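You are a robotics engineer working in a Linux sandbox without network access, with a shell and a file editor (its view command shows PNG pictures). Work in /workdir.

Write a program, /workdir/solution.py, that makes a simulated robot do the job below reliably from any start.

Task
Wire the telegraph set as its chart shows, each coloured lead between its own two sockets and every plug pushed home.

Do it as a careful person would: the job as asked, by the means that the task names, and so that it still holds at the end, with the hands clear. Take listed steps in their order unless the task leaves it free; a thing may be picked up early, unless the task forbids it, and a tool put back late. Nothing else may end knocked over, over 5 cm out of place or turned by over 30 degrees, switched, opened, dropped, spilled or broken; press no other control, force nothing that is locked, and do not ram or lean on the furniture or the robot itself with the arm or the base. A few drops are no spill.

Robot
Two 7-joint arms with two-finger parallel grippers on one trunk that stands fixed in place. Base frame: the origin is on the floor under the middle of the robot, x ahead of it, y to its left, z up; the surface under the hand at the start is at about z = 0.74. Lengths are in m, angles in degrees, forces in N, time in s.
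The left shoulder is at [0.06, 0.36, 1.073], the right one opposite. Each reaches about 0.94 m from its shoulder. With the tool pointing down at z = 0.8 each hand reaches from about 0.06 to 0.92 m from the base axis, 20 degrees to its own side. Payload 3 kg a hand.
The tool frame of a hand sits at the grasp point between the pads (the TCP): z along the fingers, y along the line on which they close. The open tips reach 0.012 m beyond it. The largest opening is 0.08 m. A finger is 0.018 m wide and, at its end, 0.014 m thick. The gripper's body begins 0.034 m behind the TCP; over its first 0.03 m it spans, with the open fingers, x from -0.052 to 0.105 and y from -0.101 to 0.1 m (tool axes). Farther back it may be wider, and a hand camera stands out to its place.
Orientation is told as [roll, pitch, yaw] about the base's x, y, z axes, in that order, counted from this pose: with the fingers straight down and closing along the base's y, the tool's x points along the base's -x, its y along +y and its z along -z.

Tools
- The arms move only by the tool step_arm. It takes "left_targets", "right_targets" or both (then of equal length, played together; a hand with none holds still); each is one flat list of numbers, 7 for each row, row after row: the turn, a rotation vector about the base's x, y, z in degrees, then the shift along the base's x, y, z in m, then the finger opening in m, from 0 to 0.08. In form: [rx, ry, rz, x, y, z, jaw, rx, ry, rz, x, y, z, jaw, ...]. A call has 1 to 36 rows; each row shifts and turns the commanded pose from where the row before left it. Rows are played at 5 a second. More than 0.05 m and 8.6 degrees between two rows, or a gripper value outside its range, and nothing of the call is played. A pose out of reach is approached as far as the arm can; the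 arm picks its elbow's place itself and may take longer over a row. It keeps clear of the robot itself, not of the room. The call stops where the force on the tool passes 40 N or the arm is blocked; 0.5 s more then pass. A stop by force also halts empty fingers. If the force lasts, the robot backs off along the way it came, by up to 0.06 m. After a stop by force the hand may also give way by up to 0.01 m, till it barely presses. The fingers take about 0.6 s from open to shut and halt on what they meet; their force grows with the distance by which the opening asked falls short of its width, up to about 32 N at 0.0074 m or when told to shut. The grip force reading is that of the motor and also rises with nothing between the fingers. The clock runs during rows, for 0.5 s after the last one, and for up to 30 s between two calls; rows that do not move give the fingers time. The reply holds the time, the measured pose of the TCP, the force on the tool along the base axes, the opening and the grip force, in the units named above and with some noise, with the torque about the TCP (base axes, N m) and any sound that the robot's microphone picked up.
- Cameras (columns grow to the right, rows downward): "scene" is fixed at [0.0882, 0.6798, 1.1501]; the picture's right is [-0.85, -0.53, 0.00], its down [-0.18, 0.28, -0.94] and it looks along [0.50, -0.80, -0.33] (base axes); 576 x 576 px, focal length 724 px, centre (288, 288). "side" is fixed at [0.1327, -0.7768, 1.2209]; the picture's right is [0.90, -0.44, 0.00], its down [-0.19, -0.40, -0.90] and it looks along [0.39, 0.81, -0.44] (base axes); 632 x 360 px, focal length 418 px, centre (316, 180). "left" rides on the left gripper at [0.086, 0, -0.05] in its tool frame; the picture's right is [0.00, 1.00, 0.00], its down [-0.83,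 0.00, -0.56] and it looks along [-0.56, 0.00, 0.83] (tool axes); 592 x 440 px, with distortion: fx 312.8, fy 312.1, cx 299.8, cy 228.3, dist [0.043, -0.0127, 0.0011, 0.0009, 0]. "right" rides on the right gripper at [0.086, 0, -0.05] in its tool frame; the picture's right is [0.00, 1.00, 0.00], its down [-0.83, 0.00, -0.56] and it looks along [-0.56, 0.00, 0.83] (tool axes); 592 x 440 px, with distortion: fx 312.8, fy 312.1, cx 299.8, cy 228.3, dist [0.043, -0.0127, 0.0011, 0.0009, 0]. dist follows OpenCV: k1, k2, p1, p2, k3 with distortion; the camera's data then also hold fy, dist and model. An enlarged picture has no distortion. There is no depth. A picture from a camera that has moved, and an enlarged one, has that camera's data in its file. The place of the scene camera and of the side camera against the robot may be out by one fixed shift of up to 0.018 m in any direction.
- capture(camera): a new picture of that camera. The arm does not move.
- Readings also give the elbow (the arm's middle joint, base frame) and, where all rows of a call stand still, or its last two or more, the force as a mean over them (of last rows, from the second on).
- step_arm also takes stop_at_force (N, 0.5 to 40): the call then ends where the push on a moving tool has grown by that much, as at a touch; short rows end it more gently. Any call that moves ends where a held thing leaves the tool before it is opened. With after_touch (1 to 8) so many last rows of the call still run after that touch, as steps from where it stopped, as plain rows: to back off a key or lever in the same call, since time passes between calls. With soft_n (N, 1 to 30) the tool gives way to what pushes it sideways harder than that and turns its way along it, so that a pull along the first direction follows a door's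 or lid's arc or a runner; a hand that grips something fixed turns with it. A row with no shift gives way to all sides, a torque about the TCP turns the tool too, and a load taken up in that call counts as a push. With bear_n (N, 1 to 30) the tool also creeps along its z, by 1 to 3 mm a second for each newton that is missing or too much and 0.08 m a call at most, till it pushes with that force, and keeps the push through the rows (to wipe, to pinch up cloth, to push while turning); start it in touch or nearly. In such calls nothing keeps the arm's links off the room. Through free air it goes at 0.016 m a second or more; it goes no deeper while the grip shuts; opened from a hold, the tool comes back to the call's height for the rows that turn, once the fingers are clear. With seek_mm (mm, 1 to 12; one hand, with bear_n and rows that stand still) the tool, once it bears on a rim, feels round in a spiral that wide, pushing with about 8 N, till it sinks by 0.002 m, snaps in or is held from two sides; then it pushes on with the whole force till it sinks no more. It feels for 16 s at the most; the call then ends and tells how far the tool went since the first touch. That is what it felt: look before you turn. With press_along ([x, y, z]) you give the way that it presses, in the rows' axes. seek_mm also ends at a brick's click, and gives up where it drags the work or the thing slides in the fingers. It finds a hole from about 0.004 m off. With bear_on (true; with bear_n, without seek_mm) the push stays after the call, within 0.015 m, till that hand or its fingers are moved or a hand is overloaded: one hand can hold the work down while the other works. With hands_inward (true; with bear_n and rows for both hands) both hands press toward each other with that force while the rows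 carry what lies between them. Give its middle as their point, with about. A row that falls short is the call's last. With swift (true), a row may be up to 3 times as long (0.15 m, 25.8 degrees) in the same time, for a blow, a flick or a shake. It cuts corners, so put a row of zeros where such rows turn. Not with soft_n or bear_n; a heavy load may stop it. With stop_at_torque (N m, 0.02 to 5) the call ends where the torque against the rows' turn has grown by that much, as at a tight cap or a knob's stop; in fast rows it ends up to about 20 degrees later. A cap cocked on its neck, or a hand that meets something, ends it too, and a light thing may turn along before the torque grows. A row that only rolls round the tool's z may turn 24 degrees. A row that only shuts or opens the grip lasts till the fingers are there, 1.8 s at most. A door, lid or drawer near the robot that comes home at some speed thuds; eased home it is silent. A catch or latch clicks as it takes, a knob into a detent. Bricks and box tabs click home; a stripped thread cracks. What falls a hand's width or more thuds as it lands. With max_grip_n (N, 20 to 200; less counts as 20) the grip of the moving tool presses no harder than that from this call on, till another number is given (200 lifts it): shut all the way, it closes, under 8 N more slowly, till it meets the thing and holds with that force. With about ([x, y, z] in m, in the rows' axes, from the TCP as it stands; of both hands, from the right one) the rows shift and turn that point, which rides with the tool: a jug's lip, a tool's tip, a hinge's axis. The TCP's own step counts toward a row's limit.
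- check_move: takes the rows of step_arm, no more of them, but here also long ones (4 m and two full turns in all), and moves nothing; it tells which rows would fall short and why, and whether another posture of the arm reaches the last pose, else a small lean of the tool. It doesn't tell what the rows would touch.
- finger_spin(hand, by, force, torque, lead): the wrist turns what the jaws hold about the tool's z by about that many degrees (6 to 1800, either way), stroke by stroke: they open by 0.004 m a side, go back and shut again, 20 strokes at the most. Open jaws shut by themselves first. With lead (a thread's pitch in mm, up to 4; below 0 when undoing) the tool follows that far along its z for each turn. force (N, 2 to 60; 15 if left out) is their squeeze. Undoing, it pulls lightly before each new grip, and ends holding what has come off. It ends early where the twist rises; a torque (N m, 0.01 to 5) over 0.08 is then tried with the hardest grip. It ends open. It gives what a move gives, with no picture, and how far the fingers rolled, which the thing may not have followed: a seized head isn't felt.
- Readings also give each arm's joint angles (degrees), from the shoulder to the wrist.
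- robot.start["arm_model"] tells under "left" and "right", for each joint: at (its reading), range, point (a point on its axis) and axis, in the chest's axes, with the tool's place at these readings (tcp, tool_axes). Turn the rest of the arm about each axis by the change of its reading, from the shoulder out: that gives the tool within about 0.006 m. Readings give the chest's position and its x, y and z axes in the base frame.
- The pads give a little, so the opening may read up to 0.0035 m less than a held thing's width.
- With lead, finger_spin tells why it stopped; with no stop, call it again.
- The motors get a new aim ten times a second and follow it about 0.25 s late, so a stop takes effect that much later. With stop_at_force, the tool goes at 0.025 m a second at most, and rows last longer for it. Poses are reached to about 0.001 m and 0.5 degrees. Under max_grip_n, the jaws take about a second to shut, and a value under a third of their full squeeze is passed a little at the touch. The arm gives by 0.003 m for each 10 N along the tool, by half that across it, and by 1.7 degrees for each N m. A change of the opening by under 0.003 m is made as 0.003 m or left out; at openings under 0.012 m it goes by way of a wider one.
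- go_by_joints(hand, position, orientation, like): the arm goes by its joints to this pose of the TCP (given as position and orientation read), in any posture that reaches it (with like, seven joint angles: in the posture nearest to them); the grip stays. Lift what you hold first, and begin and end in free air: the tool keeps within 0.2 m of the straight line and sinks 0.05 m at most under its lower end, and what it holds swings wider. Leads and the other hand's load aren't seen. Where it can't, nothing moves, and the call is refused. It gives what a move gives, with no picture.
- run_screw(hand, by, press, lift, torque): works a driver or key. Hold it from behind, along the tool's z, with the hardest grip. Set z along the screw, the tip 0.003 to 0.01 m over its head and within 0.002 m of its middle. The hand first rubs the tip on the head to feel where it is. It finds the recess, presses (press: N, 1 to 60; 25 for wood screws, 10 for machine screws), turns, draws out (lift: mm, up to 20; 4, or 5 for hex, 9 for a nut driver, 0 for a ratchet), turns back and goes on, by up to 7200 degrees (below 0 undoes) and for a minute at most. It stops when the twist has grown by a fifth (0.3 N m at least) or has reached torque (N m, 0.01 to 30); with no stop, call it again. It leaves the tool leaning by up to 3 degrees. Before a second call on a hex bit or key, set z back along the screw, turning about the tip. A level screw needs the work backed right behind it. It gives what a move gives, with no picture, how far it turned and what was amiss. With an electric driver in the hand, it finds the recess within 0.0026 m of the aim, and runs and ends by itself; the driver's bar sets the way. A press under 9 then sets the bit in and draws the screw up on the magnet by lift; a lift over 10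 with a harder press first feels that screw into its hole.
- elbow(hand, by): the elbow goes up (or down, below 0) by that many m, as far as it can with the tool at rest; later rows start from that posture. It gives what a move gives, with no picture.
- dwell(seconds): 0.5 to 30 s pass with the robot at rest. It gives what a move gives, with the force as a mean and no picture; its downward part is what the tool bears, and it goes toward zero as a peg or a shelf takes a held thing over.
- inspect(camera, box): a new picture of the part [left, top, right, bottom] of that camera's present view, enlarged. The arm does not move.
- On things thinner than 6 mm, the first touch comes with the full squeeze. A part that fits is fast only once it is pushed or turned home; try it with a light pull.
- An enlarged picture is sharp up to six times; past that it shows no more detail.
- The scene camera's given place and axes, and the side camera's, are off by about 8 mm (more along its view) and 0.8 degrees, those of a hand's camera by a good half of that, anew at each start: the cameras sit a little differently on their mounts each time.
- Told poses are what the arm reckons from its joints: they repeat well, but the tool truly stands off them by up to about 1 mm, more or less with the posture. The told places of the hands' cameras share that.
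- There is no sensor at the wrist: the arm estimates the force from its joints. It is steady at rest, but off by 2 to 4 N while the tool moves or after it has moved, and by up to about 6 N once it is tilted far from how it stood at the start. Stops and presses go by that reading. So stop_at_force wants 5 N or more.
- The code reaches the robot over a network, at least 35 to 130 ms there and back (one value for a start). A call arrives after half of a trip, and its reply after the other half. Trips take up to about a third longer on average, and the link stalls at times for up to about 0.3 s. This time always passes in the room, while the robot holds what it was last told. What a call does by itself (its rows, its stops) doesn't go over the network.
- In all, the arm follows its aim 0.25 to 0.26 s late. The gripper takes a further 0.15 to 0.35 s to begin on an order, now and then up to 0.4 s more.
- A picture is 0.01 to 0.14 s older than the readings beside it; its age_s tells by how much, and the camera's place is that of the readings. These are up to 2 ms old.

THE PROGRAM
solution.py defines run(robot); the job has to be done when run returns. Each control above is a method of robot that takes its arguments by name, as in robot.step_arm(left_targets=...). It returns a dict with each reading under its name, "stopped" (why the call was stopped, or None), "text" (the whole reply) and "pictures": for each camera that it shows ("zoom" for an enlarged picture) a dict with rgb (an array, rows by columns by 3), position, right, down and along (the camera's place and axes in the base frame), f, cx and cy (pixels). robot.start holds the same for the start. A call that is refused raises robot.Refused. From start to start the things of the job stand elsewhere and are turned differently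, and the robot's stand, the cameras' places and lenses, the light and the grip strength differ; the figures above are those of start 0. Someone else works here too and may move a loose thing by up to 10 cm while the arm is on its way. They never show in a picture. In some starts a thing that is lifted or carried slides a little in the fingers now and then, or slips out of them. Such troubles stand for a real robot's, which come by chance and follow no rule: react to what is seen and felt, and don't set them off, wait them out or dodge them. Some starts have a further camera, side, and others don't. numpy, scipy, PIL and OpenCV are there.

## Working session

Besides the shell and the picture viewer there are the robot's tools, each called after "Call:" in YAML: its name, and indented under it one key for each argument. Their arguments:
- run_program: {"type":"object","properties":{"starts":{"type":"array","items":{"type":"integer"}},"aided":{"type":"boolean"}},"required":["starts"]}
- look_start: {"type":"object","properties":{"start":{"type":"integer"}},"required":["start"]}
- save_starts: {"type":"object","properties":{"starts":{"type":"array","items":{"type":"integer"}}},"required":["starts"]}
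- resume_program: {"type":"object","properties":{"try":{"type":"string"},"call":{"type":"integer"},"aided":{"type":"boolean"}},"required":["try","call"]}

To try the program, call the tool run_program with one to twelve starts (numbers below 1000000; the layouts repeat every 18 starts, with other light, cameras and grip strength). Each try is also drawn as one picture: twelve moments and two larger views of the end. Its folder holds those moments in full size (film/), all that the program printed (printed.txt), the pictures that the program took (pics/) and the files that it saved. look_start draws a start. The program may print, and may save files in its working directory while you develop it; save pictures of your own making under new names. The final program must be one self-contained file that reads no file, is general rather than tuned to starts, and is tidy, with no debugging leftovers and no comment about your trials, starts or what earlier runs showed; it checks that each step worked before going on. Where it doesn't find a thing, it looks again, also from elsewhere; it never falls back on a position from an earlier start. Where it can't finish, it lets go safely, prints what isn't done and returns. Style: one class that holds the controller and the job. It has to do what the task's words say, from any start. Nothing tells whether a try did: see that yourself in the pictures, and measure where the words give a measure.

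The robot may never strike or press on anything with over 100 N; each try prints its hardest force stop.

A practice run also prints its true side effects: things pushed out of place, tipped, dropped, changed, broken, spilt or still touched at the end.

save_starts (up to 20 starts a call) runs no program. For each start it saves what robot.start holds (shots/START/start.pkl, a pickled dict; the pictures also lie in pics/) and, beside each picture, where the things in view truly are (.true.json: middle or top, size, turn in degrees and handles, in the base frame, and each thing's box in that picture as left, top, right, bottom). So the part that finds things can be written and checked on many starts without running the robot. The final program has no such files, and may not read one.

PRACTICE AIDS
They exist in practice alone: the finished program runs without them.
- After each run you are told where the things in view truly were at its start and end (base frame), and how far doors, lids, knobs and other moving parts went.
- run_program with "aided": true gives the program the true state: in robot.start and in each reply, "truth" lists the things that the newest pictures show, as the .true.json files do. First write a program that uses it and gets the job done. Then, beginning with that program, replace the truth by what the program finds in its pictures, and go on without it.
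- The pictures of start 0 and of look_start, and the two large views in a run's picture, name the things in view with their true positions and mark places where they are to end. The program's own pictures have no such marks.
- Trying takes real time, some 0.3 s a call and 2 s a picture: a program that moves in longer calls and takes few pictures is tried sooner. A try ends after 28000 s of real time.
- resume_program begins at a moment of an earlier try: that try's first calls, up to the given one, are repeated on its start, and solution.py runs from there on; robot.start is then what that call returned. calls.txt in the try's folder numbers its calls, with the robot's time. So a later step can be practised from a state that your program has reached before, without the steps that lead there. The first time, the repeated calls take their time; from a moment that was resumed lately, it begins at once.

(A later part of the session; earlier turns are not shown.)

```bash
cd /workdir && wc -l src/*.py && cat src/a_head.py
```

```text
  273 src/a_head.py
  140 src/b_table.py
  971 src/c_class.py
   94 src/z_dev.py
 1478 total
"""Wires the telegraph set as its chart shows.

The robot finds the set and calibrates both hand cameras on its sockets, reads the chart, and then
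works lead by lead: it maps the table, lays a lead out anew if it cannot be lifted as it lies, lifts
it by both plugs and pushes them home.  It looks again after every step and goes on from what it
sees.  Lengths are in m, angles in degrees, forces in N.
"""

from collections import Counter, namedtuple
from itertools import combinations, product
from types import SimpleNamespace

import cv2
import numpy as np
from scipy.ndimage import median_filter
from scipy.optimize import least_squares, minimize
from scipy.sparse import coo_matrix
from scipy.sparse.csgraph import dijkstra
from scipy.spatial.transform import Rotation
from scipy.stats import theilslopes

SIDE = {"left": 1, "right": -1}
OTHER = {"left": "right", "right": "left"}
UP = np.array([0.0, 0.0, 1.0])

# The leads' colours, and their log(R/G), log(B/G) less that of the wooden table.
COLOURS = ("red", "yellow", "green", "blue")
CHROMA = np.array([[1.15, 0.2], [0.1, -1.4], [-1.05, -0.28], [-0.75, 1.13]])
COLOUR_FLOOR = np.array([0.3, 0.25, 0.3, 0.48])
THIN_BOOST = np.array([0.2, 0.0, 0.3, 0.8])     # makes up for the colour that a thin cable loses in a soft picture

# The set.  Its frame lies in the middle of the row of sockets: x into the set, y to the left.
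SOCKET_NAMES = ("BATTERY -", "BATTERY +", "KEY 1", "KEY 2", "NEEDLE 1", "NEEDLE 2", "SOUNDER 1", "SOUNDER 2")
BOX_PITCH = 0.130
SOCKET_Y = np.array([(1.5 - k // 2) * BOX_PITCH + (0.5 - k % 2) * 0.058 for k in range(8)])
SOCKET_HEIGHT = 0.034
SET_DEPTH, BOARD_HALF_WIDTH, BOXES_HALF_WIDTH = 0.125, 0.265, 0.252

# A lead.
PIN, BARREL, SLEEVE = 0.014, 0.026, 0.010
BARREL_RADIUS = 0.007
CABLE, LEAD = 0.43, 0.48
OVERHANG = 0.055       # of a hanging cable behind the hand that holds its plug
CABLE_TOP = 0.0045     # fingertips this high above the table do not catch a cable that lies on it

# Distance and height of the hand, in lead lengths, on its way to lay a hanging lead out straight.
LAYING_ARC = np.array([[0.0, 0.97], [0.25, 0.93], [0.46, 0.82], [0.71, 0.61], [0.9, 0.31], [0.98, 0.08]])

# The hand.
TILT = 12.0            # forward lean with a plug, which keeps the gripper's body off the set's top
OPENING = 0.026
GRIP_BEHIND = 0.005    # of the TCP behind the middle of the barrel
TIP_DROP = 0.0136      # of the fingertips below the TCP
SAFE_HEIGHT = 0.18     # of the TCP above the table, clear of everything that stands on it
ARM_GIVE = 0.0003      # for each newton of push
REST_POSTURE = np.array([0.0, -28.0, 0.0, 158.0, 0.0, 50.0, 0.0])
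PLUG_WIDTHS, CABLE_WIDTHS = (0.0112, 0.0145), (0.0008, 0.0075)

CELL = 0.001           # of the table maps
MOST_STEPS = 40

Pose = namedtuple("Pose", "place yaw tilt")
Plug = namedtuple("Plug", "place yaw match")
Grip = namedtuple("Grip", "cost hand pose")


# ---------------------------------------------------------------------------------- geometry

def heading(yaw):
    return np.array([np.cos(np.radians(yaw)), np.sin(np.radians(yaw)), 0.0])


def yaw_of(vector):
    return np.degrees(np.arctan2(vector[1], vector[0]))


def wrap(angle):
    return (angle + 180.0) % 360.0 - 180.0


def wrist_yaw(hand, yaw):
    """The yaw as this hand's wrist turns to it: farther inward than outward."""
    return wrap(yaw + 10 * SIDE[hand]) - 10 * SIDE[hand]


def turn_of(pose):
    """Turn of a hand, whose frame has x ahead, y to the left and z up while the fingers point down."""
    return Rotation.from_euler("yz", [-pose.tilt, pose.yaw], degrees=True)


def shifted(pose, by):
    return pose._replace(place=pose.place + by)


def grid(*axes):
    return np.array(list(product(*axes)), float)


def spread(place, yaw, offsets):
    """Level offsets (ahead, to the left) from a place with a heading, as points."""
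    return place + offsets[:, :1] * heading(yaw) + offsets[:, 1:] * heading(yaw + 90)


def set_points(set_pose, points):
    """Points of the set's frame in the base frame; set_pose is x, y, z, yaw and the slope of the row."""
    return set_pose[:3] + Rotation.from_euler("xz", set_pose[[4, 3]], degrees=True).apply(points)


def socket_places(set_pose):
    return set_points(set_pose, np.outer(SOCKET_Y, [0, 1, 0]))


# What the open fingers cover as seen from above, and the gripper's outline in the hand's frame.
FINGERS = grid(np.arange(-0.010, 0.0111, 0.003), np.arange(-0.028, 0.0281, 0.004))
CAMERA = grid(np.arange(-0.105, -0.02, 0.01), [-0.022, 0.0, 0.022], [0.1])
BODY = np.vstack([grid([-0.03, 0.0, 0.03], np.linspace(-0.101, 0.101, 15), [0.05]),
                  grid([0.052], [-0.017, 0.017], [0.034]), CAMERA])

# Outlines of the set, and of a plug in a socket at its middle.
SET_CORNERS = np.vstack([grid([-0.002, SET_DEPTH], [-0.268, 0.268], [-SOCKET_HEIGHT, 0.031]),
                         grid([0.03, 0.1], [-0.25, 0.25], [0.115])])
PLUG_CORNERS = grid([0, -BARREL - SLEEVE], [-0.01, 0.01], [-0.01, 0.01])


# ---------------------------------------------------------------------------------- pictures

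def camera_axes(picture):
    left, _, right = np.linalg.svd(np.array([picture["right"], picture["down"], picture["along"]], float))
    return left @ right


def remounted(view, mount):
    """The view with a correction of its camera's mount: a shift and a turn in the hand's frame."""
    centre = view.told_centre + view.hand_turn @ mount[:3]
    axes = Rotation.from_rotvec(view.hand_turn @ mount[3:]).apply(view.told_axes)
    return SimpleNamespace(**{**vars(view), "centre": centre, "axes": axes})


def project(view, points):
    pixels = (points - view.centre) @ (view.lens @ view.axes).T
    return pixels[..., :2] / pixels[..., 2:]


def rectify(view, image, corner, across, down, size):
    """The image of a view on a plane grid with the given corner and steps."""
    homography = view.lens @ view.axes @ np.column_stack([across, down, corner - view.centre])
    return cv2.warpPerspective(image, homography, size, flags=cv2.INTER_LINEAR | cv2.WARP_INVERSE_MAP)


def silhouette(view, points):
    """Mask of the convex body with these corners."""
    mask = np.zeros(view.rgb.shape[:2], np.uint8)
    cv2.fillConvexPoly(mask, cv2.convexHull(project(view, points).round().astype(np.int32)), 1)
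    return mask


def disc(diameter):
    return cv2.getStructuringElement(cv2.MORPH_ELLIPSE, (diameter, diameter))


def opened(mask, diameter):
    """The mask without the parts that are thinner than diameter."""
    return cv2.morphologyEx(mask.astype(np.uint8), cv2.MORPH_OPEN, disc(diameter)) > 0


def pieces_of(mask, gap):
    """Numbers the connected pieces of a mask, bridging small gaps."""
    return cv2.connectedComponents(cv2.dilate(mask.astype(np.uint8), disc(gap)))[1]


def chroma_of(rgb):
    smooth = cv2.GaussianBlur(rgb.astype(np.float32), (0, 0), 0.6) + 4
    return np.log(smooth[..., [0, 2]] / smooth[..., [1]])


def colour_scores(rgb, table_chroma):
    """For each lead colour, how far a pixel's chroma lies on the way from the table's (0) to it (1)."""
    chroma = chroma_of(rgb) - table_chroma
    scale = (CHROMA ** 2).sum(1)
    along, aside = chroma @ CHROMA.T / scale, chroma @ (CHROMA[:, ::-1] * [1, -1]).T / scale
    return (along - 0.7 * np.abs(aside)).astype(np.float32)


def colour_labels(scores):
    """Index of the lead colour that each pixel has, or -1."""
    excess = scores - COLOUR_FLOOR
    return np.where(excess.max(-1) > 0, excess.argmax(-1), -1)


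def peak(response):
    """Height and place (column, row) of the maximum; a maximum on the border has no height."""
    _, height, _, (col, row) = cv2.minMaxLoc(response)
    if not (0 < col < response.shape[1] - 1 and 0 < row < response.shape[0] - 1):
        return 0.0, np.array([col, row], float)
    lines = response[row, col - 1:col + 2], response[row - 1:row + 2, col]
    return height, np.array([col, row]) + [0.5 * (a - c) / (a - 2 * b + c - 1e-9) for a, b, c in lines]


# ---------------------------------------------------------------------------------- the set and its chart

def search_set(view, socket_z):
    """Best match of the four light panels in a view, and the set's pose for it."""
    step = 0.004
    y, z = np.meshgrid(np.arange(-0.272, 0.2721, step), np.arange(0.040, -0.0281, -step))
    across = np.clip((0.055 - np.abs(y % BOX_PITCH - BOX_PITCH / 2)) / step + 0.5, 0, 1) * (np.abs(y) < 2 * BOX_PITCH)
    panels = (across * np.clip((0.023 - np.abs(z - 0.0065)) / step + 0.5, 0, 1)).astype(np.float32)
    light = cv2.GaussianBlur(np.sqrt(view.rgb[..., 1].astype(np.float32)), (0, 0), 1.0)
    best = 0.0, None
    for yaw, x in product(np.arange(-36, 36.1, 2), np.arange(0.42, 0.92, 0.005)):
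        left = heading(yaw + 90)
        corner = np.array([x, 0, socket_z + 0.040]) - 0.6 * left
        strip = rectify(view, light, corner, step * left, -step * UP, (301, len(panels)))
        response = cv2.matchTemplate(strip, panels, cv2.TM_CCOEFF_NORMED)[0]
        if response.max() > best[0]:
            middle = corner + (response.argmax() * step + 0.272) * left
            best = response.max(), np.array([middle[0], middle[1], socket_z, yaw, 0.0])
    return best


def find_rings(view, set_pose, sockets, reach):
    """Pixels of the brass rings that show within reach of where these sockets are expected."""
    step, half = 0.00025, 36
    radius = np.hypot(*np.mgrid[-half:half + 1, -half:half + 1]) * step
    ring = np.where(radius < 0.002, -0.2, np.clip((radius - 0.007) / 0.0005 + 0.5, 0, 1)).astype(np.float32)
    light = view.rgb[..., 1:].astype(np.float32).sum(-1)
    margin = int(reach / step)
    size = 2 * (margin + half) + 1
    across, down = step * heading(set_pose[3] + 90), -step * UP
    found = {}
    for socket in sockets:
        place = socket_places(set_pose)[socket]
        patch = rectify(view, light, place - (margin + half) * (across + down), across, down, (size, size))
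        match, (col, row) = peak(cv2.matchTemplate(patch, ring, cv2.TM_CCOEFF_NORMED))
        pixel = project(view, place + (col - margin) * across + (row - margin) * down)
        if match > 0.8 and np.all((pixel > 14) & (pixel < np.array(light.shape[::-1]) - 14)):
            found[socket] = pixel
    return found


def chart_dots(view, table_chroma):
    """Round dots of the leads' colours on light paper, as rows of column, row, radius and colour."""
    labels = colour_labels(colour_scores(view.rgb, table_chroma) - [0.0, 0.08, 0.0, 0.1])
    light = view.rgb.min(-1)
    paper = (labels < 0) & (light > 0.55 * cv2.dilate(light, disc(25))) & (light > 45)
    around = np.array([heading(angle)[:2] for angle in range(0, 360, 10)])
    dots = []
    for colour in range(len(COLOURS)):
        depth = cv2.distanceTransform((labels == colour).astype(np.uint8), cv2.DIST_L2, cv2.DIST_MASK_PRECISE)
        tops = (depth >= cv2.dilate(depth, disc(15))) & (depth > 2.5)
        for centre in cv2.connectedComponentsWithStats(cv2.dilate(tops.astype(np.uint8), disc(5)))[3][1:]:
            radius = cv2.getRectSubPix(depth, (3, 3), tuple(centre)).max()
            cols, rows = (centre + around * (1.4 * radius + 2)).round().astype(int).T
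            inside = (cols >= 0) & (cols < light.shape[1]) & (rows >= 0) & (rows < light.shape[0])
            if inside.all() and paper[rows, cols].mean() > 0.68:
                dots.append([*centre, radius, colour])
    return np.array(dots).reshape(-1, 4)


def read_chart(view, table_chroma):
    """Colour of each socket, from the chart's row of eight dots, or None."""
    dots = chart_dots(view, table_chroma)
    for first, last in combinations(dots[np.argsort(-dots[:, 0])], 2):
        span = last[:2] - first[:2]
        offsets = dots[:, :2] - first[:2]
        along, aside = offsets @ span / (span @ span), offsets @ [span[1], -span[0]] / (span @ span)
        in_row = (np.abs(aside) < 0.015) & (np.abs(along - 0.5) < 0.51)
        if in_row.sum() != 8:
            continue
        colours = dots[in_row, 3][np.argsort(along[in_row])].astype(int)
        gaps = np.diff(np.sort(along[in_row]))
        if np.array_equal(np.bincount(colours), [2, 2, 2, 2]) and gaps.max() < 2.2 * gaps.min():
            return [int(colour) for colour in colours]
    return None
```

```bash
cd /workdir && cat src/b_table.py
```

```text
# ---------------------------------------------------------------------------------- the leads

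def cells_of(table, points):
    """Rows and columns of points in a map of the table."""
    index = ((np.atleast_2d(points) - table.corner)[:, :2] / CELL).round().astype(int)
    return tuple(np.clip(index, 0, np.array(table.labels.shape) - 1).T)


def place_of(table, cells):
    """Points for rows and columns of a map of the table."""
    return table.corner + CELL * np.asarray(cells, float) @ np.eye(3)[:2]


def distance_to(mask):
    return cv2.distanceTransform((~mask).astype(np.uint8), cv2.DIST_L2, 5) * CELL


def find_edge(view, corner):
    """How far ahead the wooden table begins beside the greyer floor, searched from corner on; or None."""
    strip = rectify(view, view.rgb, corner + [0, view.centre[1] - 0.25, 0], [0, CELL, 0], [CELL, 0, 0], (500, 260))
    first = np.argmax(np.mean(strip.max(-1) > 0, axis=1) > 0.9) + 3
    greyness = median_filter(np.median(chroma_of(strip[first:]) @ [-1, 1], axis=1), 31, mode="mirror")
    steps = np.flatnonzero(greyness[:-10] - greyness[10:] > 0.08)
    return corner[0] + CELL * (first + steps[-1]) if len(steps) else None


def fit_plug(table, colour, near):
    """The plug of this colour that best matches the map within 0.01 of a point."""
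    ahead, aside = np.meshgrid(np.arange(-28, 19) * CELL, np.arange(-12, 13) * CELL)
    radius = np.interp(ahead, [-0.0235, -0.0225, -0.0135, -0.0125], [0.002, 0.00275, 0.004, BARREL_RADIUS])
    inside = np.minimum(radius - np.abs(aside), BARREL / 2 - ahead)
    shape = np.clip(inside / 0.0015 + 0.5, 0, 1).astype(np.float32)
    score = np.clip(table.scores[..., colour], COLOUR_FLOOR[colour] - 0.2, 0.75).astype(np.float32)

    def matches(row, col, yaw, margin):
        cos, sin, _ = heading(yaw)
        turn = np.array([[sin, cos], [cos, -sin]])
        warp = np.column_stack([turn, [col, row] - turn @ [28 + margin, 12 + margin]])
        patch = cv2.warpAffine(score, warp, (47 + 2 * margin, 25 + 2 * margin),
                               flags=cv2.INTER_LINEAR | cv2.WARP_INVERSE_MAP, borderMode=cv2.BORDER_REPLICATE)
        return cv2.matchTemplate(patch, shape, cv2.TM_CCOEFF_NORMED)

    cell = (near - table.corner)[:2] / CELL
    yaw = max(range(0, 360, 12), key=lambda yaw: matches(*cell, yaw, 10).max())
    offset = np.array(cv2.minMaxLoc(matches(*cell, yaw, 10))[3]) - 10.0
    start = np.append(spread(np.append(cell, 0), yaw, offset[None])[0, :2], yaw)
    best = minimize(lambda x: -matches(*x, 0).item(), start, method="Nelder-Mead",
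                    options={"initial_simplex": start + np.vstack([np.zeros(3), np.diag([1, 1, 5])]), "xatol": 0.05})
    return Plug(place_of(table, best.x[:2]), wrap(best.x[2]), -best.fun)


def find_plugs(table, colour):
    """Loose plugs of a colour, the best matches first.  A plug counts only with a cable on it."""
    own = (table.labels == colour) & ~table.on_plugged
    filled = cv2.GaussianBlur(own.astype(np.float32), (0, 0), 5)
    tops = (filled > 0.5) & (filled >= cv2.dilate(filled, np.ones((21, 21), np.uint8)))
    pieces = pieces_of(table.labels >= 0, 5)
    thin = own & (filled < 0.45)
    plugs = []
    for cell in cv2.connectedComponentsWithStats(tops.astype(np.uint8))[3][1:, ::-1]:
        plug = fit_plug(table, colour, place_of(table, cell))
        barrel = spread(plug.place, plug.yaw, grid(np.arange(-0.01, 0.011, 0.002), [-0.004, -0.002, 0, 0.002, 0.004]))
        strength = np.median(table.scores[..., colour][cells_of(table, barrel)])
        if plug.match > 0.68 and strength > 0.52 and all(np.linalg.norm(plug.place - other.place) > 0.011 for other in plugs):
            cable = place_of(table, np.argwhere(thin & (pieces == pieces[cells_of(table, plug.place)])))
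            if (np.linalg.norm(cable - plug.place, axis=1) > 0.05).sum() > 15:
                plugs.append(plug)
    return sorted(plugs, key=lambda plug: -plug.match)


def trace_cable(table, colour, start, end=None):
    """Points every 0.005 along a cable from start to end, or else to the farthest place where it shows."""
    labels = table.labels[::2, ::2]
    own = np.clip(table.scores[::2, ::2, colour], 0, 1)
    cost = np.select([labels == colour, labels >= 0, ~table.open[::2, ::2]], [2.0 - own, 4.0, 6.0], 25.0)
    nodes = np.arange(cost.size).reshape(cost.shape)
    pairs = ((nodes[:, :-1], nodes[:, 1:], 1.0), (nodes[:-1], nodes[1:], 1.0),
             (nodes[:-1, :-1], nodes[1:, 1:], 1.414), (nodes[:-1, 1:], nodes[1:, :-1], 1.414))
    first, second = (np.concatenate([pair[k].ravel() for pair in pairs]) for k in (0, 1))
    weights = np.concatenate([(cost.flat[a] + cost.flat[b]).ravel() * length / 2 for a, b, length in pairs])

    def node(point):
        return nodes[tuple(index[0] // 2 for index in cells_of(table, point))]

    graph = coo_matrix((weights, (first, second)), shape=(cost.size, cost.size))
    effort, before = dijkstra(graph, directed=False, indices=node(start), return_predecessors=True)
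    if end is None:
        pieces = pieces_of(labels >= 0, 5).ravel()
        path = [np.argmax(effort * (labels.ravel() == colour) * (pieces == pieces[node(start)]))]
    else:
        path = [node(end)]
    while before[path[-1]] >= 0:
        path.append(before[path[-1]])
    points = place_of(table, 2 * np.column_stack(np.unravel_index(path[::-1], cost.shape)))
    points[2:-2] = (points[:-4] + points[1:-3] + points[2:-2] + points[3:-1] + points[4:])[:len(points[2:-2])] / 5
    length = np.append(0, np.cumsum(np.linalg.norm(np.diff(points, axis=0), axis=1)))
    stations = np.arange(0, (min(length[-1], LEAD) if end is None else length[-1]) + 0.002, 0.005)
    return np.column_stack([np.interp(stations, length, axis) for axis in points.T])


def fit_held_plug(view, table_chroma, colour):
    """Front of the barrel and upward pitch of a plug between the fingers, from a view in the hand's frame."""
    image = cv2.GaussianBlur(np.sqrt(view.rgb.astype(np.float32)), (0, 0), 1.5)
    slopes = np.stack([cv2.Sobel(image, cv2.CV_32F, *order, ksize=3) / 8 for order in ((1, 0), (0, 1))], -1)
    own = cv2.blur((colour_labels(colour_scores(view.rgb, table_chroma)) == colour).astype(np.float32), (5, 5))

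    def rim(centres, pitch, radius, angles):
        """Pixels on circles round the plug's axis, and the outward directions there."""
        up = np.array([-np.sin(np.radians(pitch)), 0, np.cos(np.radians(pitch))])
        outward = np.outer(np.cos(np.radians(angles)), up) + np.outer(np.sin(np.radians(angles)), [0, 1, 0])
        pixels = project(view, centres[..., None, :] + radius * outward)
        normals = pixels - project(view, centres)[..., None, :]
        cols, rows = np.moveaxis(np.clip(pixels.round(), 0, np.array(own.shape[::-1]) - 1).astype(int), -1, 0)
        return (rows, cols), normals / np.linalg.norm(normals, axis=-1, keepdims=True)

    def edge(*circle):
        cells, normals = rim(*circle)
        contrast = np.linalg.norm(np.einsum("...cd,...d->...c", slopes[cells], normals), axis=-1)
        return (contrast / (contrast + 0.15)).mean(-1)

    def rear_match(rear, pitch):
        angles = np.linspace(-150, 150, 61)
        return edge(rear, pitch, 0.0069, angles) + 0.3 * own[rim(rear, pitch, 0.0056, angles)[0]].mean(-1)

    def front_of(rear, pitch):
        return rear + BARREL * np.array([np.cos(np.radians(pitch)), 0, np.sin(np.radians(pitch))])

    def front_match(rear, pitch):
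        return edge(front_of(rear, pitch), pitch, 0.0069, np.linspace(-50, 50, 31))

    rears = grid(np.arange(-0.020, 0.0041, 0.0008), np.arange(-0.0028, 0.003, 0.0004), np.arange(-0.016, 0.0041, 0.0004))
    rear = rears[np.argmax(np.concatenate([rear_match(part, -TILT) for part in np.array_split(rears, 12)]))]
    pitch = max(np.arange(-40, 15, 0.5), key=lambda pitch: front_match(rear, pitch) - 0.002 * abs(pitch + TILT))
    start = np.append(rear * 1000, pitch)
    best = minimize(lambda x: -rear_match(x[:3] / 1000, x[3]) - 0.5 * front_match(x[:3] / 1000, x[3]), start,
                    method="Nelder-Mead", options={"initial_simplex": start + np.vstack([np.zeros(4), np.diag([0.6, 0.2, 0.3, 1])])})
    rear, pitch = best.x[:3] / 1000, best.x[3]
    return front_of(rear, pitch), pitch, rear_match(rear, pitch)
```

```bash
cd /workdir && sed -n 1,480p src/c_class.py
```

```text
class Wiring:
    """The controller and the job.  A step that does not work out raises RuntimeError."""

    def __init__(self, robot):
        self.robot = robot
        self.readings = robot.start
        self.opening = dict.fromkeys(SIDE, OPENING)
        self.pictures = robot.start["pictures"]
        self.shoulder, self.camera, self.mount, self.table_chroma = {}, {}, {}, {}
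        for hand in SIDE:
            picture, turn = self.pictures[hand], self.turn(hand).as_matrix()
            self.camera[hand] = (picture["position"] - self.pose(hand).place) @ turn, camera_axes(picture) @ turn
            self.shoulder[hand] = np.add(robot.start["chest position"], robot.start["arm_model"][hand]["point"][0])
            self.mount[hand] = np.zeros(6)
        self.table_z = 0.74
        self.edge = None                # how far ahead the table begins
        self.table = None               # the latest map of the table
        self.set_pose = None
        self.wanted = None              # the colour that each socket is to get
        self.plugged = set()            # sockets that have their plug
        self.holding = {}               # hand: colour of the lead in it
        self.picked_at = {}             # hand: where it took that lead, or can safely put it back
        self.uppermost = None           # colour of a lead that has just been laid on top of all others
        self.failed_grips = []
        self.catches = Counter()        # colour: how often the lead has caught on something
        self.rearranged = Counter()     # colour: how often the lead has been moved about
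        self.pushed_again = Counter()   # socket: how often its plug has been pushed once more

    # ------------------------------------------------------------------------------ moving

    def turn(self, hand):
        return Rotation.from_euler("xyz", self.readings[hand + "_orientation"], degrees=True)

    def pose(self, hand):
        _, pitch, yaw = self.readings[hand + "_orientation"]
        return Pose(np.array(self.readings[hand + "_position"]), wrist_yaw(hand, yaw), -pitch)

    def height(self, hand):
        return self.pose(hand).place[2] - self.table_z

    def rest(self, hand):
        return Pose(np.array([0.42, 0.40 * SIDE[hand], self.table_z + 0.26]), 0.0, 0.0)

    def out_of_the_way(self, hand):
        return shifted(self.rest(hand), [-0.06, 0.2 * SIDE[hand], 0.02])

    def at_height(self, pose, height):
        return shifted(pose, UP * (self.table_z + height - pose.place[2]))

    def at_set(self, ahead, left, up):
        return set_points(self.set_pose, [ahead, left, up])

    @property
    def set_yaw(self):
        return self.set_pose[3]

    @property
    def inward(self):
        """The way in which a plug goes into the set."""
        return heading(self.set_yaw)

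    def rows(self, paths, step, angle):
        """Rows that take the hands through their poses together."""
        rows = {hand: [] for hand in paths}
        poses = {hand: self.pose(hand) for hand in paths}
        turns = {hand: self.turn(hand) for hand in paths}
        for goals in zip(*paths.values()):
            changes = {hand: [b - a for a, b in zip(poses[hand], goal)] for hand, goal in zip(paths, goals)}
            count = int(max(max(np.linalg.norm(way) / step, np.hypot(yaw, tilt) / angle)
                            for way, yaw, tilt in changes.values())) + 1
            for hand, _ in product(paths, range(count)):
                poses[hand] = Pose(*(now + change / count for now, change in zip(poses[hand], changes[hand])))
                twist = (turn_of(poses[hand]) * turns[hand].inv()).as_rotvec(degrees=True)
                turns[hand] = turn_of(poses[hand])
                rows[hand].append([*twist, *(changes[hand][0] / count), self.opening[hand]])
        return rows

    @staticmethod
    def targets(rows, first=0):
        return {hand + "_targets": np.ravel(part[first:first + 36]).tolist() for hand, part in rows.items()}

    def move(self, paths, step=0.04, guard=None):
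        """Takes the hands through their poses.  With guard, a push of that size ends the move: then False."""
        rows = self.rows(paths, step, 7.5)
        options = {"stop_at_force": guard} if guard else {}
        for first in range(0, len(next(iter(rows.values()))), 36):
            self.readings = self.robot.step_arm(**self.targets(rows, first), **options)
            stopped = self.readings["stopped"]
            if stopped and "left the tool" in stopped:
                raise RuntimeError("the lead has slipped out of the fingers")
            if stopped and guard:
                return False
            if stopped:
                raise RuntimeError("the arm was stopped on its way")
        for hand, path in paths.items():
            pose = self.pose(hand)
            if np.linalg.norm(pose.place - path[-1].place) > 0.012 or abs(pose.yaw - path[-1].yaw) > 5:
                raise RuntimeError(f"the {hand} arm fell short")
        return True

    def nudge(self, hand, shift=(0.0, 0.0, 0.0), **options):
        """Shifts the commanded pose, so that a hand that bears on something pushes harder."""
        rows = [[0.0, 0.0, 0.0, *part, self.opening[hand]] for part in (shift, np.zeros(3))]
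        self.readings = self.robot.step_arm(**self.targets({hand: rows}), **options)

    def set_fingers(self, hand, opening):
        self.opening[hand] = opening
        self.nudge(hand)

    def grips_within(self, hand, widths):
        return widths[0] < self.readings[hand + "_opening"] < widths[1]

    def can_move(self, paths):
        return "fall short" not in self.robot.check_move(**self.targets(self.rows(paths, 1.0, 45.0)))["text"]

    def within_reach(self, hand, pose):
        """A quick and rough test of the arm's length and its wrist's range."""
        arm = (pose.place - 0.04 * heading(pose.yaw) - self.shoulder[hand])[:2]
        return 0.3 < np.linalg.norm(arm) < 0.785 and -200 < SIDE[hand] * (pose.yaw - yaw_of(arm)) < 150

    def rise(self, hands):
        """Draws the hands up along their fingers, out of whatever they are next to."""
        paths = {}
        for hand in hands:
            pose, missing = self.pose(hand), max(0.0, SAFE_HEIGHT - self.height(hand))
            first = shifted(pose, turn_of(pose).apply(UP) * min(missing, 0.05))
            paths[hand] = [first, shifted(first, UP * max(0.0, missing - 0.05))]
        self.move(paths)

    def touch_down(self, hand, pose, lift=0.001, least=0.0):
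        """Lowers the hand at pose till it touches, and eases off by lift, with the tips at least so high.

        Tells whether the touch came at the table or on a cable that lies flat.
        """
        self.move({hand: [self.at_height(pose, 0.06)]})
        if self.move({hand: [self.at_height(pose, TIP_DROP + 0.007)]}, step=0.004, guard=8):
            self.move({hand: [self.at_height(pose, TIP_DROP - 0.007)]}, step=0.001, guard=6)
        touch = self.height(hand) - TIP_DROP
        self.move({hand: [self.at_height(pose, TIP_DROP + max(touch + lift, least))]})
        return touch < 0.0065

    def park(self):
        """Brings the arms to rest, and back into the posture from which they reach best."""
        self.move({hand: [self.rest(hand)] for hand in SIDE})
        for hand in SIDE:
            if np.abs(self.readings[hand + "_joint angles"] - REST_POSTURE).max() > 35:
                self.readings = self.robot.go_by_joints(hand=hand, position=self.rest(hand).place.tolist(),
                                                        orientation=[0.0, 0.0, 0.0], like=REST_POSTURE.tolist())

    # ------------------------------------------------------------------------------ looking

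    def aimed(self, hand, target, distance, yaw, elevation):
        """The pose in which the hand's camera looks at target, so steeply and from so far."""
        centre, axes = self.camera[hand]
        pose = Pose(target, yaw, np.degrees(np.arcsin(-axes[2, 2])) - elevation)
        return shifted(pose, -turn_of(pose).apply(centre + distance * axes[2]))

    def look(self, hand, box=None):
        """A view from the hand's camera, or an enlarged one of a box in its picture."""
        if box is None:
            picture = self.robot.capture(camera=hand)["pictures"][hand]
        else:
            picture = self.robot.inspect(camera=hand, box=box)["pictures"]["zoom"]
        lens = np.array([[picture["f"], 0, picture["cx"] - 0.5],
                         [0, picture.get("fy", picture["f"]), picture["cy"] - 0.5], [0, 0, 1]])
        rgb = np.ascontiguousarray(picture["rgb"], np.uint8)
        if "dist" in picture:
            maps = cv2.initUndistortRectifyMap(lens, np.array(picture["dist"]), None, lens, rgb.shape[1::-1], cv2.CV_32F)
            rgb = cv2.remap(rgb, *maps, cv2.INTER_LINEAR, borderMode=cv2.BORDER_REPLICATE)
        axes = camera_axes(picture)
        view = SimpleNamespace(hand=hand, rgb=rgb, lens=lens, told_centre=np.array(picture["position"]),
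                               told_axes=axes, hand_turn=axes.T @ self.camera[hand][1])
        return remounted(view, self.mount[hand])

    def look_closely(self, hand, target, half_width):
        """An enlarged view that reaches half_width to either side of target."""
        picture = self.pictures[hand]
        centre, axes = self.camera[hand]
        seen = axes @ (self.turn(hand).inv().apply(target - self.pose(hand).place) - centre - self.mount[hand][:3])
        size = np.array(picture["rgb"].shape[1::-1])
        half = np.minimum(picture["f"] * half_width / seen[2] * np.array([1.0, 0.75]), size / 2)
        middle = np.clip(picture["f"] * seen[:2] / seen[2] + [picture["cx"], picture["cy"]], half, size - half)
        return self.look(hand, [int(edge) for edge in (*(middle - half), *(middle + half))])

    # ------------------------------------------------------------------------------ the set and its chart

    def free_sockets(self):
        return [socket for socket in range(8) if socket not in self.plugged]

    def sockets_for(self, colour):
        """The sockets that still wait for a plug of this colour."""
        return [socket for socket in self.free_sockets() if self.wanted[socket] == colour]

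    def sockets_with(self, colour):
        return [socket for socket in self.plugged if self.wanted[socket] == colour]

    def fit_set(self, views, reach, leeway, calibrate=False):
        """Fits the set's pose to the rings in the views, and with calibrate the cameras' mounts too.

        Gives the pose and, for each view, the sockets whose rings agree with it.
        """
        views = [remounted(view, self.mount[view.hand]) for view in views]
        rings = [find_rings(view, self.set_pose, self.free_sockets(), reach) for view in views]
        start = np.concatenate([self.set_pose, *self.mount.values(), np.zeros(3 * len(views))])
        mount_leeway = np.repeat([0.02, 0.03], 3) * (1.0 if calibrate else 1e-4)
        scale = np.concatenate([leeway, mount_leeway, mount_leeway, np.full(3 * len(views), 0.0004)])

        def misses(x):
            values = start + x * scale
            mounts, places = dict(zip(SIDE, values[5:17].reshape(2, 6))), socket_places(values[:5])
            return [project(remounted(view, mounts[view.hand]), places[list(seen)] + jitter)
                    - np.reshape(list(seen.values()), (-1, 2))
                    for view, seen, jitter in zip(views, rings, values[17:].reshape(-1, 3))]

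        def residuals(x):
            errors = np.concatenate(misses(x)).ravel() / 0.25
            return np.append(errors / (1 + errors ** 2 / 9) ** 0.25, x)

        x = least_squares(residuals, np.zeros(len(start))).x
        if calibrate:
            self.mount = dict(zip(SIDE, (start + x * scale)[5:17].reshape(2, 6)))
        agreeing = [[socket for socket, miss in zip(seen, errors) if np.linalg.norm(miss) < 1.5]
                    for seen, errors in zip(rings, misses(x))]
        return (start + x * scale)[:5], agreeing

    def search_for_set(self):
        """The set's rough pose, wherever it stands."""
        socket_z = self.table_z + SOCKET_HEIGHT
        for hand, y, distance in (("left", 0, 0.48), ("right", -0.15, 0.48), ("left", 0.2, 0.48), ("right", 0, 0.55)):
            pose = self.aimed(hand, np.array([0.67, y, socket_z]), distance, 0.0, 42.0)
            self.move({hand: [pose], OTHER[hand]: [self.rest(OTHER[hand])]})
            match, set_pose = search_set(self.look(hand), socket_z)
            if match > 0.55:
                return set_pose
        raise RuntimeError("the telegraph set is not to be seen")

    def view_set(self, distance=0.32, yaw=0.0, elevation=45.0):
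        """Both hands look at their half of the set's front."""
        self.move({hand: [self.aimed(hand, self.at_set(0, 0.16 * side, 0), distance, self.set_yaw + yaw, elevation)]
                   for hand, side in SIDE.items()})
        return [self.look(hand) for hand in SIDE]

    def calibrate(self):
        """Finds the cameras' mounts, the set's pose and the table's height, colour and edge from views all round."""
        self.mount = {hand: np.zeros(6) for hand in SIDE}
        self.set_pose = self.search_for_set()
        views = self.view_set()
        for view in views:
            patch = rectify(view, view.rgb, self.at_set(-0.14, 0.16 * SIDE[view.hand] - 0.12, -SOCKET_HEIGHT),
                            0.002 * heading(self.set_yaw + 90), 0.002 * self.inward, (120, 60))
            self.table_chroma[view.hand] = np.median(chroma_of(patch).reshape(-1, 2), axis=0)
        for stance in ((0.25, 35.0, 42.0), (0.24, 0.0, 65.0), (0.25, -35.0, 42.0), (0.23, 0.0, 32.0)):
            views += self.view_set(*stance)
        for reach in (0.024, 0.024, 0.006):
            self.set_pose, rings = self.fit_set(views, reach, [0.03, 0.03, 0.01, 3.0, 0.5], calibrate=True)
        if min(sum(map(len, rings[0::2])), sum(map(len, rings[1::2]))) < 12:
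            raise RuntimeError("too few sockets show to calibrate the cameras")
        self.table_z = socket_places(self.set_pose)[:, 2].min() - SOCKET_HEIGHT
        self.edge = self.measure_edge()

    def measure_edge(self):
        """Looks down at the table's front edge; if it does not show, only a strip before the set is trusted."""
        x = self.set_pose[0]
        self.move({hand: [self.aimed(hand, np.array([x - 0.14, 0.2 * side, self.table_z]), 0.4, 0.0, 82.0)]
                   for hand, side in SIDE.items()})
        found = [find_edge(self.look(hand), np.array([x - 0.42, 0.0, self.table_z])) for hand in SIDE]
        return min((edge for edge in found if edge), default=x - 0.25)

    def check_set(self):
        """Measures the set's pose anew, searching for the set first if it is no longer where it was."""
        for reach, leeway in ((0.008, [0.005, 0.005, 0.002, 1.0, 0.3]), (0.022, [0.015, 0.015, 0.001, 1.0, 0.1])):
            set_pose, rings = self.fit_set(self.view_set(), reach, leeway)
            if len(set().union(*rings)) > 0.6 * len(self.free_sockets()):
                self.set_pose = set_pose
                return
            found = self.search_for_set()
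            if np.linalg.norm(found[:3] - self.set_pose[:3]) < 0.012 and abs(found[3] - self.set_yaw) < 2.5:
                return
            self.set_pose = found

    def find_chart(self):
        """Reads the chart behind the set, from other places too if the first view does not do."""
        near = "left" if self.set_pose[1] > 0 else "right"
        far = OTHER[near]
        stances = ((near, 0.0, 0.5, 0.27), (far, 0.1, 0.45, 0.25), (near, 0.15, 0.45, 0.27),
                   (far, 0.3, 0.5, 0.3), (near, 0.35, 0.5, 0.3), (near, 0.0, 0.4, 0.4))
        for hand, aside, distance, half_width in stances:
            target = self.at_set(0.26, aside * SIDE[hand], 0.15)
            pose = self.aimed(hand, target, distance, -8.0 * SIDE[hand], 24.0)
            paths = {hand: [pose], OTHER[hand]: [self.rest(OTHER[hand])]}
            if self.can_move(paths):
                self.move(paths)
                self.wanted = read_chart(self.look_closely(hand, target, half_width), self.table_chroma[hand])
                if self.wanted:
                    return
        raise RuntimeError("the chart cannot be read")

    # ------------------------------------------------------------------------------ the table

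    def masks(self, view, whole):
        """Where a view shows the set and the plugs in it, if it holds the whole set, and where no finger hides it."""
        tool = view.told_centre - view.hand_turn @ self.camera[view.hand][0]
        tips, roots = self.opening[view.hand] / 2 + np.array([0.016, 0.034])
        fingers = np.vstack([grid([-0.011, 0.011], [-tips, tips], [-0.014]),
                             grid([-0.014, 0.014], [-roots, roots], [0.03])])
        hidden = silhouette(view, tool + fingers @ view.hand_turn.T)
        on_set, on_plugged = np.zeros_like(hidden), np.zeros_like(hidden)
        if whole:
            on_set = silhouette(view, set_points(self.set_pose, SET_CORNERS))
            for socket in self.plugged:
                on_plugged |= silhouette(view, set_points(self.set_pose, PLUG_CORNERS + [0, SOCKET_Y[socket], 0]))
        return on_set, on_plugged, 1 - hidden

    def map_table(self, views, corner, size, whole=False):
        """A map of the level plane through corner, each cell taken from the nearest camera that sees it."""
        shape = tuple(int(length / CELL) for length in size)
        layers, nearest = np.zeros(shape + (8,), np.float32), np.full(shape, np.inf)
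        for view in views:
            images = (*np.moveaxis(colour_scores(view.rgb, self.table_chroma[view.hand]), -1, 0),
                      view.rgb.max(-1) / np.median(view.rgb.max(-1)), *self.masks(view, whole))
            seen = np.dstack([rectify(view, image.astype(np.float32), corner, [0, CELL, 0], [CELL, 0, 0], shape[::-1])
                              for image in images])
            aside = np.abs(corner[1] + CELL * np.arange(shape[1]) - view.centre[1])
            distance = np.where(seen[..., 7] > 0.99, aside, np.inf)
            layers[distance < nearest] = seen[distance < nearest]
            nearest = np.minimum(distance, nearest)
        is_open = np.isfinite(nearest) & (layers[..., 5] < 0.5)
        scores = layers[..., :4] * is_open[..., None]
        padded = np.where(np.isfinite(nearest)[..., None], np.maximum(layers[..., :4], 0), np.float32(1))
        ridges = cv2.morphologyEx(padded, cv2.MORPH_TOPHAT, disc(11)) * is_open[..., None]
        labels = colour_labels(scores + THIN_BOOST * ridges)
        bulky = np.any([opened(colour_labels(scores) == colour, 9) for colour in range(len(COLOURS))], axis=0)
        return SimpleNamespace(corner=corner, open=is_open, scores=scores, labels=labels, bulky=bulky,
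                               light=layers[..., 4], on_plugged=layers[..., 6] > 0.5)

    def survey(self, shift=(0.0, 0.0, 0.0)):
        """Maps the table from above and gives the unfinished leads that show."""
        middle = np.array([self.set_pose[0] - 0.09, self.set_pose[1] / 2, self.table_z]) + shift
        self.opening = dict.fromkeys(SIDE, 0.002)
        self.move({hand: [self.aimed(hand, middle + [0, 0.21 * side, 0], 0.39, 0.0, 74.0)]
                   for hand, side in SIDE.items()})
        corner = np.array([self.set_pose[0] - 0.38, -0.62, self.table_z + BARREL_RADIUS])
        self.table = self.map_table([self.look(hand) for hand in SIDE], corner, (0.56, 1.24), whole=True)
        self.opening = dict.fromkeys(SIDE, OPENING)
        self.park()
        plugs = [find_plugs(self.table, colour)[:len(self.sockets_for(colour))] for colour in range(len(COLOURS))]
        self.map_obstacles(sum(plugs, []))
        return [self.describe_lead(colour, found) for colour, found in enumerate(plugs)
                if found or len(self.sockets_for(colour)) == 1]

    def map_obstacles(self, plugs):
        """Adds to the map the room that is left by the set, by its wired loops and by other things."""
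        table = self.table
        pieces = pieces_of(table.labels >= 0, 7)
        on_leads = np.isin(pieces, [*(pieces[cells_of(table, plug.place)][0] for plug in plugs),
                                    *np.unique(pieces[table.on_plugged])]) & (pieces > 0)
        odd = ((table.scores.max(-1) > 0.32) | (table.light < 0.25)) & table.open & ~on_leads
        odd[:max(0, int((self.edge + 0.008 - table.corner[0]) / CELL))] = False

        places = place_of(table, np.moveaxis(np.indices(odd.shape), 0, -1)) - self.set_pose[:3]
        ahead, left = places @ self.inward, places @ heading(self.set_yaw + 90)
        table.set_room = distance_to((ahead > 0) & (np.abs(left) < BOARD_HALF_WIDTH))
        boxes = (ahead > 0) & (np.abs(left) < BOXES_HALF_WIDTH)
        table.room = distance_to(boxes | opened(odd, 9) & (table.set_room > 0.02))
        in_line = [np.abs(left - SOCKET_Y[socket]) < BARREL_RADIUS for socket in self.plugged]
        table.plug_room = distance_to((ahead > -BARREL - SLEEVE) & np.any([*in_line, ahead > 0.1], axis=0))

        loops = np.zeros(odd.shape, np.uint8)
        for colour in range(len(COLOURS)):
            if not self.sockets_for(colour):
                near = np.hypot(ahead, left - SOCKET_Y[self.sockets_with(colour)].mean()) < LEAD / 2 + 0.03
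                cells = np.argwhere(opened(table.labels == colour, 3) & on_leads & near)
                ends = np.column_stack(cells_of(table, socket_places(self.set_pose)[self.sockets_with(colour)]))
                cv2.fillConvexPoly(loops, cv2.convexHull(np.vstack([cells, ends])[:, ::-1].astype(np.int32)), 1)
        table.loop_room = distance_to(loops > 0)

    def describe_lead(self, colour, plugs):
        """A lead's course and its loose ends: each with its plug, if that shows, and the best grip on that."""
        table = self.table
        sockets = self.sockets_for(colour)
        plugs = sorted(plugs, key=lambda plug: -plug.place[1])
        anchors = [self.at_set(-BARREL - SLEEVE, SOCKET_Y[socket], 0) for socket in self.sockets_with(colour)]
        path = trace_cable(table, colour, *anchors, *(plug.place for plug in plugs))
        plugs += [None] * (len(sockets) - len(plugs))
        ends = [SimpleNamespace(plug=plug, path=course) for plug, course in zip(plugs[::-1], (path[::-1], path))]
        ends.sort(key=lambda end: -end.path[0, 1])
        for end, hand in zip(ends, SIDE):
            hands = self.hands_for(sockets[0]) if anchors else [hand]
            end.grip = end.plug and self.best_grip(self.plug_grips(colour, end.plug, hands))
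            end.in_loop = table.loop_room[cells_of(table, end.path[0])][0] < 0.012
            end.cramped = not end.grip and table.set_room[cells_of(table, end.path[0])][0] < 0.112
            end.under_set = np.flatnonzero(table.set_room[cells_of(table, end.path)] < 0.002)
        crossing = set(table.labels[cells_of(table, np.vstack([path, (path[1:] + path[:-1]) / 2]))]) - {-1, colour}
        return SimpleNamespace(colour=colour, ends=ends, half_wired=bool(anchors),
                               covered=[other for other in crossing if len(self.sockets_for(other)) == 2],
                               trapped=not anchors and len(ends[0].under_set) > 1)

    # ------------------------------------------------------------------------------ planning grips

    def hands_for(self, socket):
        """The hands that reach a socket, the nearer one first."""
        pose = Pose(self.at_set(-0.018, SOCKET_Y[socket], 0), self.set_yaw, TILT)
        hands = sorted(SIDE, key=lambda hand: -SIDE[hand] * pose.place[1])
        return [hand for hand in hands if self.within_reach(hand, pose)] or hands[:1]

    def room_at(self, pose):
        """The room to spare round a hand that comes down on the table at pose."""
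        table, turn = self.table, turn_of(pose)
        body, camera = (cells_of(table, pose.place + turn.apply(part)) for part in (BODY, CAMERA))
        fingers = cells_of(table, spread(pose.place, pose.yaw, FINGERS))
        rooms = table.room[body], table.plug_room[camera], table.plug_room[fingers], table.set_room[fingers]
        return min(*map(np.min, rooms), pose.place[0] - self.edge) - 0.005

    def clutter(self, table, colour, pose):
        """0 where the fingers come down on bare table, over 1 beside a loose cable, infinite where they cannot."""
        cells = cells_of(table, spread(pose.place, pose.yaw, FINGERS))
        labels = table.labels[cells]
        foreign = (labels >= 0) & (labels != colour)
        wired = any(self.sockets_with(other) for other in set(labels[foreign]))
        if wired or table.bulky[cells][foreign].any() or (foreign & (np.abs(FINGERS[:, 1]) < 0.005)).sum() > 3:
            return np.inf
        return foreign.any() + foreign.mean()

    def grips(self, colour, place, yaws, hands, tilts):
        """Possible grips at a place; yaws gives each yaw its cost."""
        failures = sum(np.linalg.norm((place - failed)[:2]) < 0.012 for failed in self.failed_grips)
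        for hand, (yaw, cost), tilt in product(hands, yaws, tilts):
            pose = Pose(place, wrist_yaw(hand, yaw), tilt)
            if failures < 2 and self.within_reach(hand, pose) and self.room_at(pose) > 0:
                cost += self.clutter(self.table, colour, pose) + failures
                if np.isfinite(cost):
                    yield Grip(cost + (TILT - tilt) / 100 - 0.2 * SIDE[hand] * place[1], hand, pose)

    def plug_grips(self, colour, plug, hands, tilts=(TILT,), cost=0.0):
        """Grips along a plug or a little aslant, which the closing fingers set right."""
        yaws = [(plug.yaw + slant, cost + abs(slant) / 60) for slant in (0, -9, 9, -18, 18)]
        return self.grips(colour, plug.place - GRIP_BEHIND * heading(plug.yaw), yaws, hands, tilts)

    def cable_grips(self, colour, path, hands):
        """Grips on bare stretches of a cable that face the start of its path, the cheaper the nearer to that."""
        for index in range(8, len(path) // 2, 2):
            along = yaw_of(path[index - 2] - path[index + 2])
            yaws = [(along + slant, index / 20 + abs(slant) / 100) for slant in (0, -20, 20, -40, 40)]
            if self.table.labels[cells_of(self.table, path[index])][0] == colour:
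                yield from (grip for grip in self.grips(colour, path[index], yaws, hands, (TILT, 0.0))
                            if self.clutter(self.table, colour, grip.pose) == 0)

    def best_grip(self, grips):
        """The cheapest of these grips that the arm really gets to."""
        for grip in sorted(grips, key=lambda grip: grip.cost)[:12]:
            if self.can_move({grip.hand: [self.at_height(grip.pose, height) for height in (SAFE_HEIGHT, TIP_DROP)]}):
                return grip
        return None

    def clearance(self, colour):
        """Map of the distance to the leads of the other colours."""
        return distance_to((self.table.labels >= 0) & (self.table.labels != colour))

    def spot_cost(self, hand, place, yaw, clearance):
        """How likely it is that this hand cannot grip a plug that is laid down at about this place."""
        pose = Pose(place, wrist_yaw(hand, yaw), TILT)
        room = self.room_at(pose)
        if room < 0 or not self.within_reach(hand, pose):
            return np.inf
        gaps = clearance[cells_of(self.table, spread(place, yaw, FINGERS))]
        margins = np.array([room, place[0] - self.edge - 0.03, gaps.min()])
        return np.exp(-margins / 0.012).sum() + 5 * np.mean(gaps == 0)

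    def best_course(self, hand, options):
        """Of (cost, poses) pairs, the cheapest poses that the hand can follow."""
        for cost, poses in sorted(options, key=lambda option: option[0])[:25]:
            if np.isfinite(cost) and self.can_move({hand: poses}):
                return poses
        raise RuntimeError("there is no place to lay the lead down")

    # ------------------------------------------------------------------------------ handling leads

    def close_on(self, hand, colour, pose, widths, least=0.0):
```

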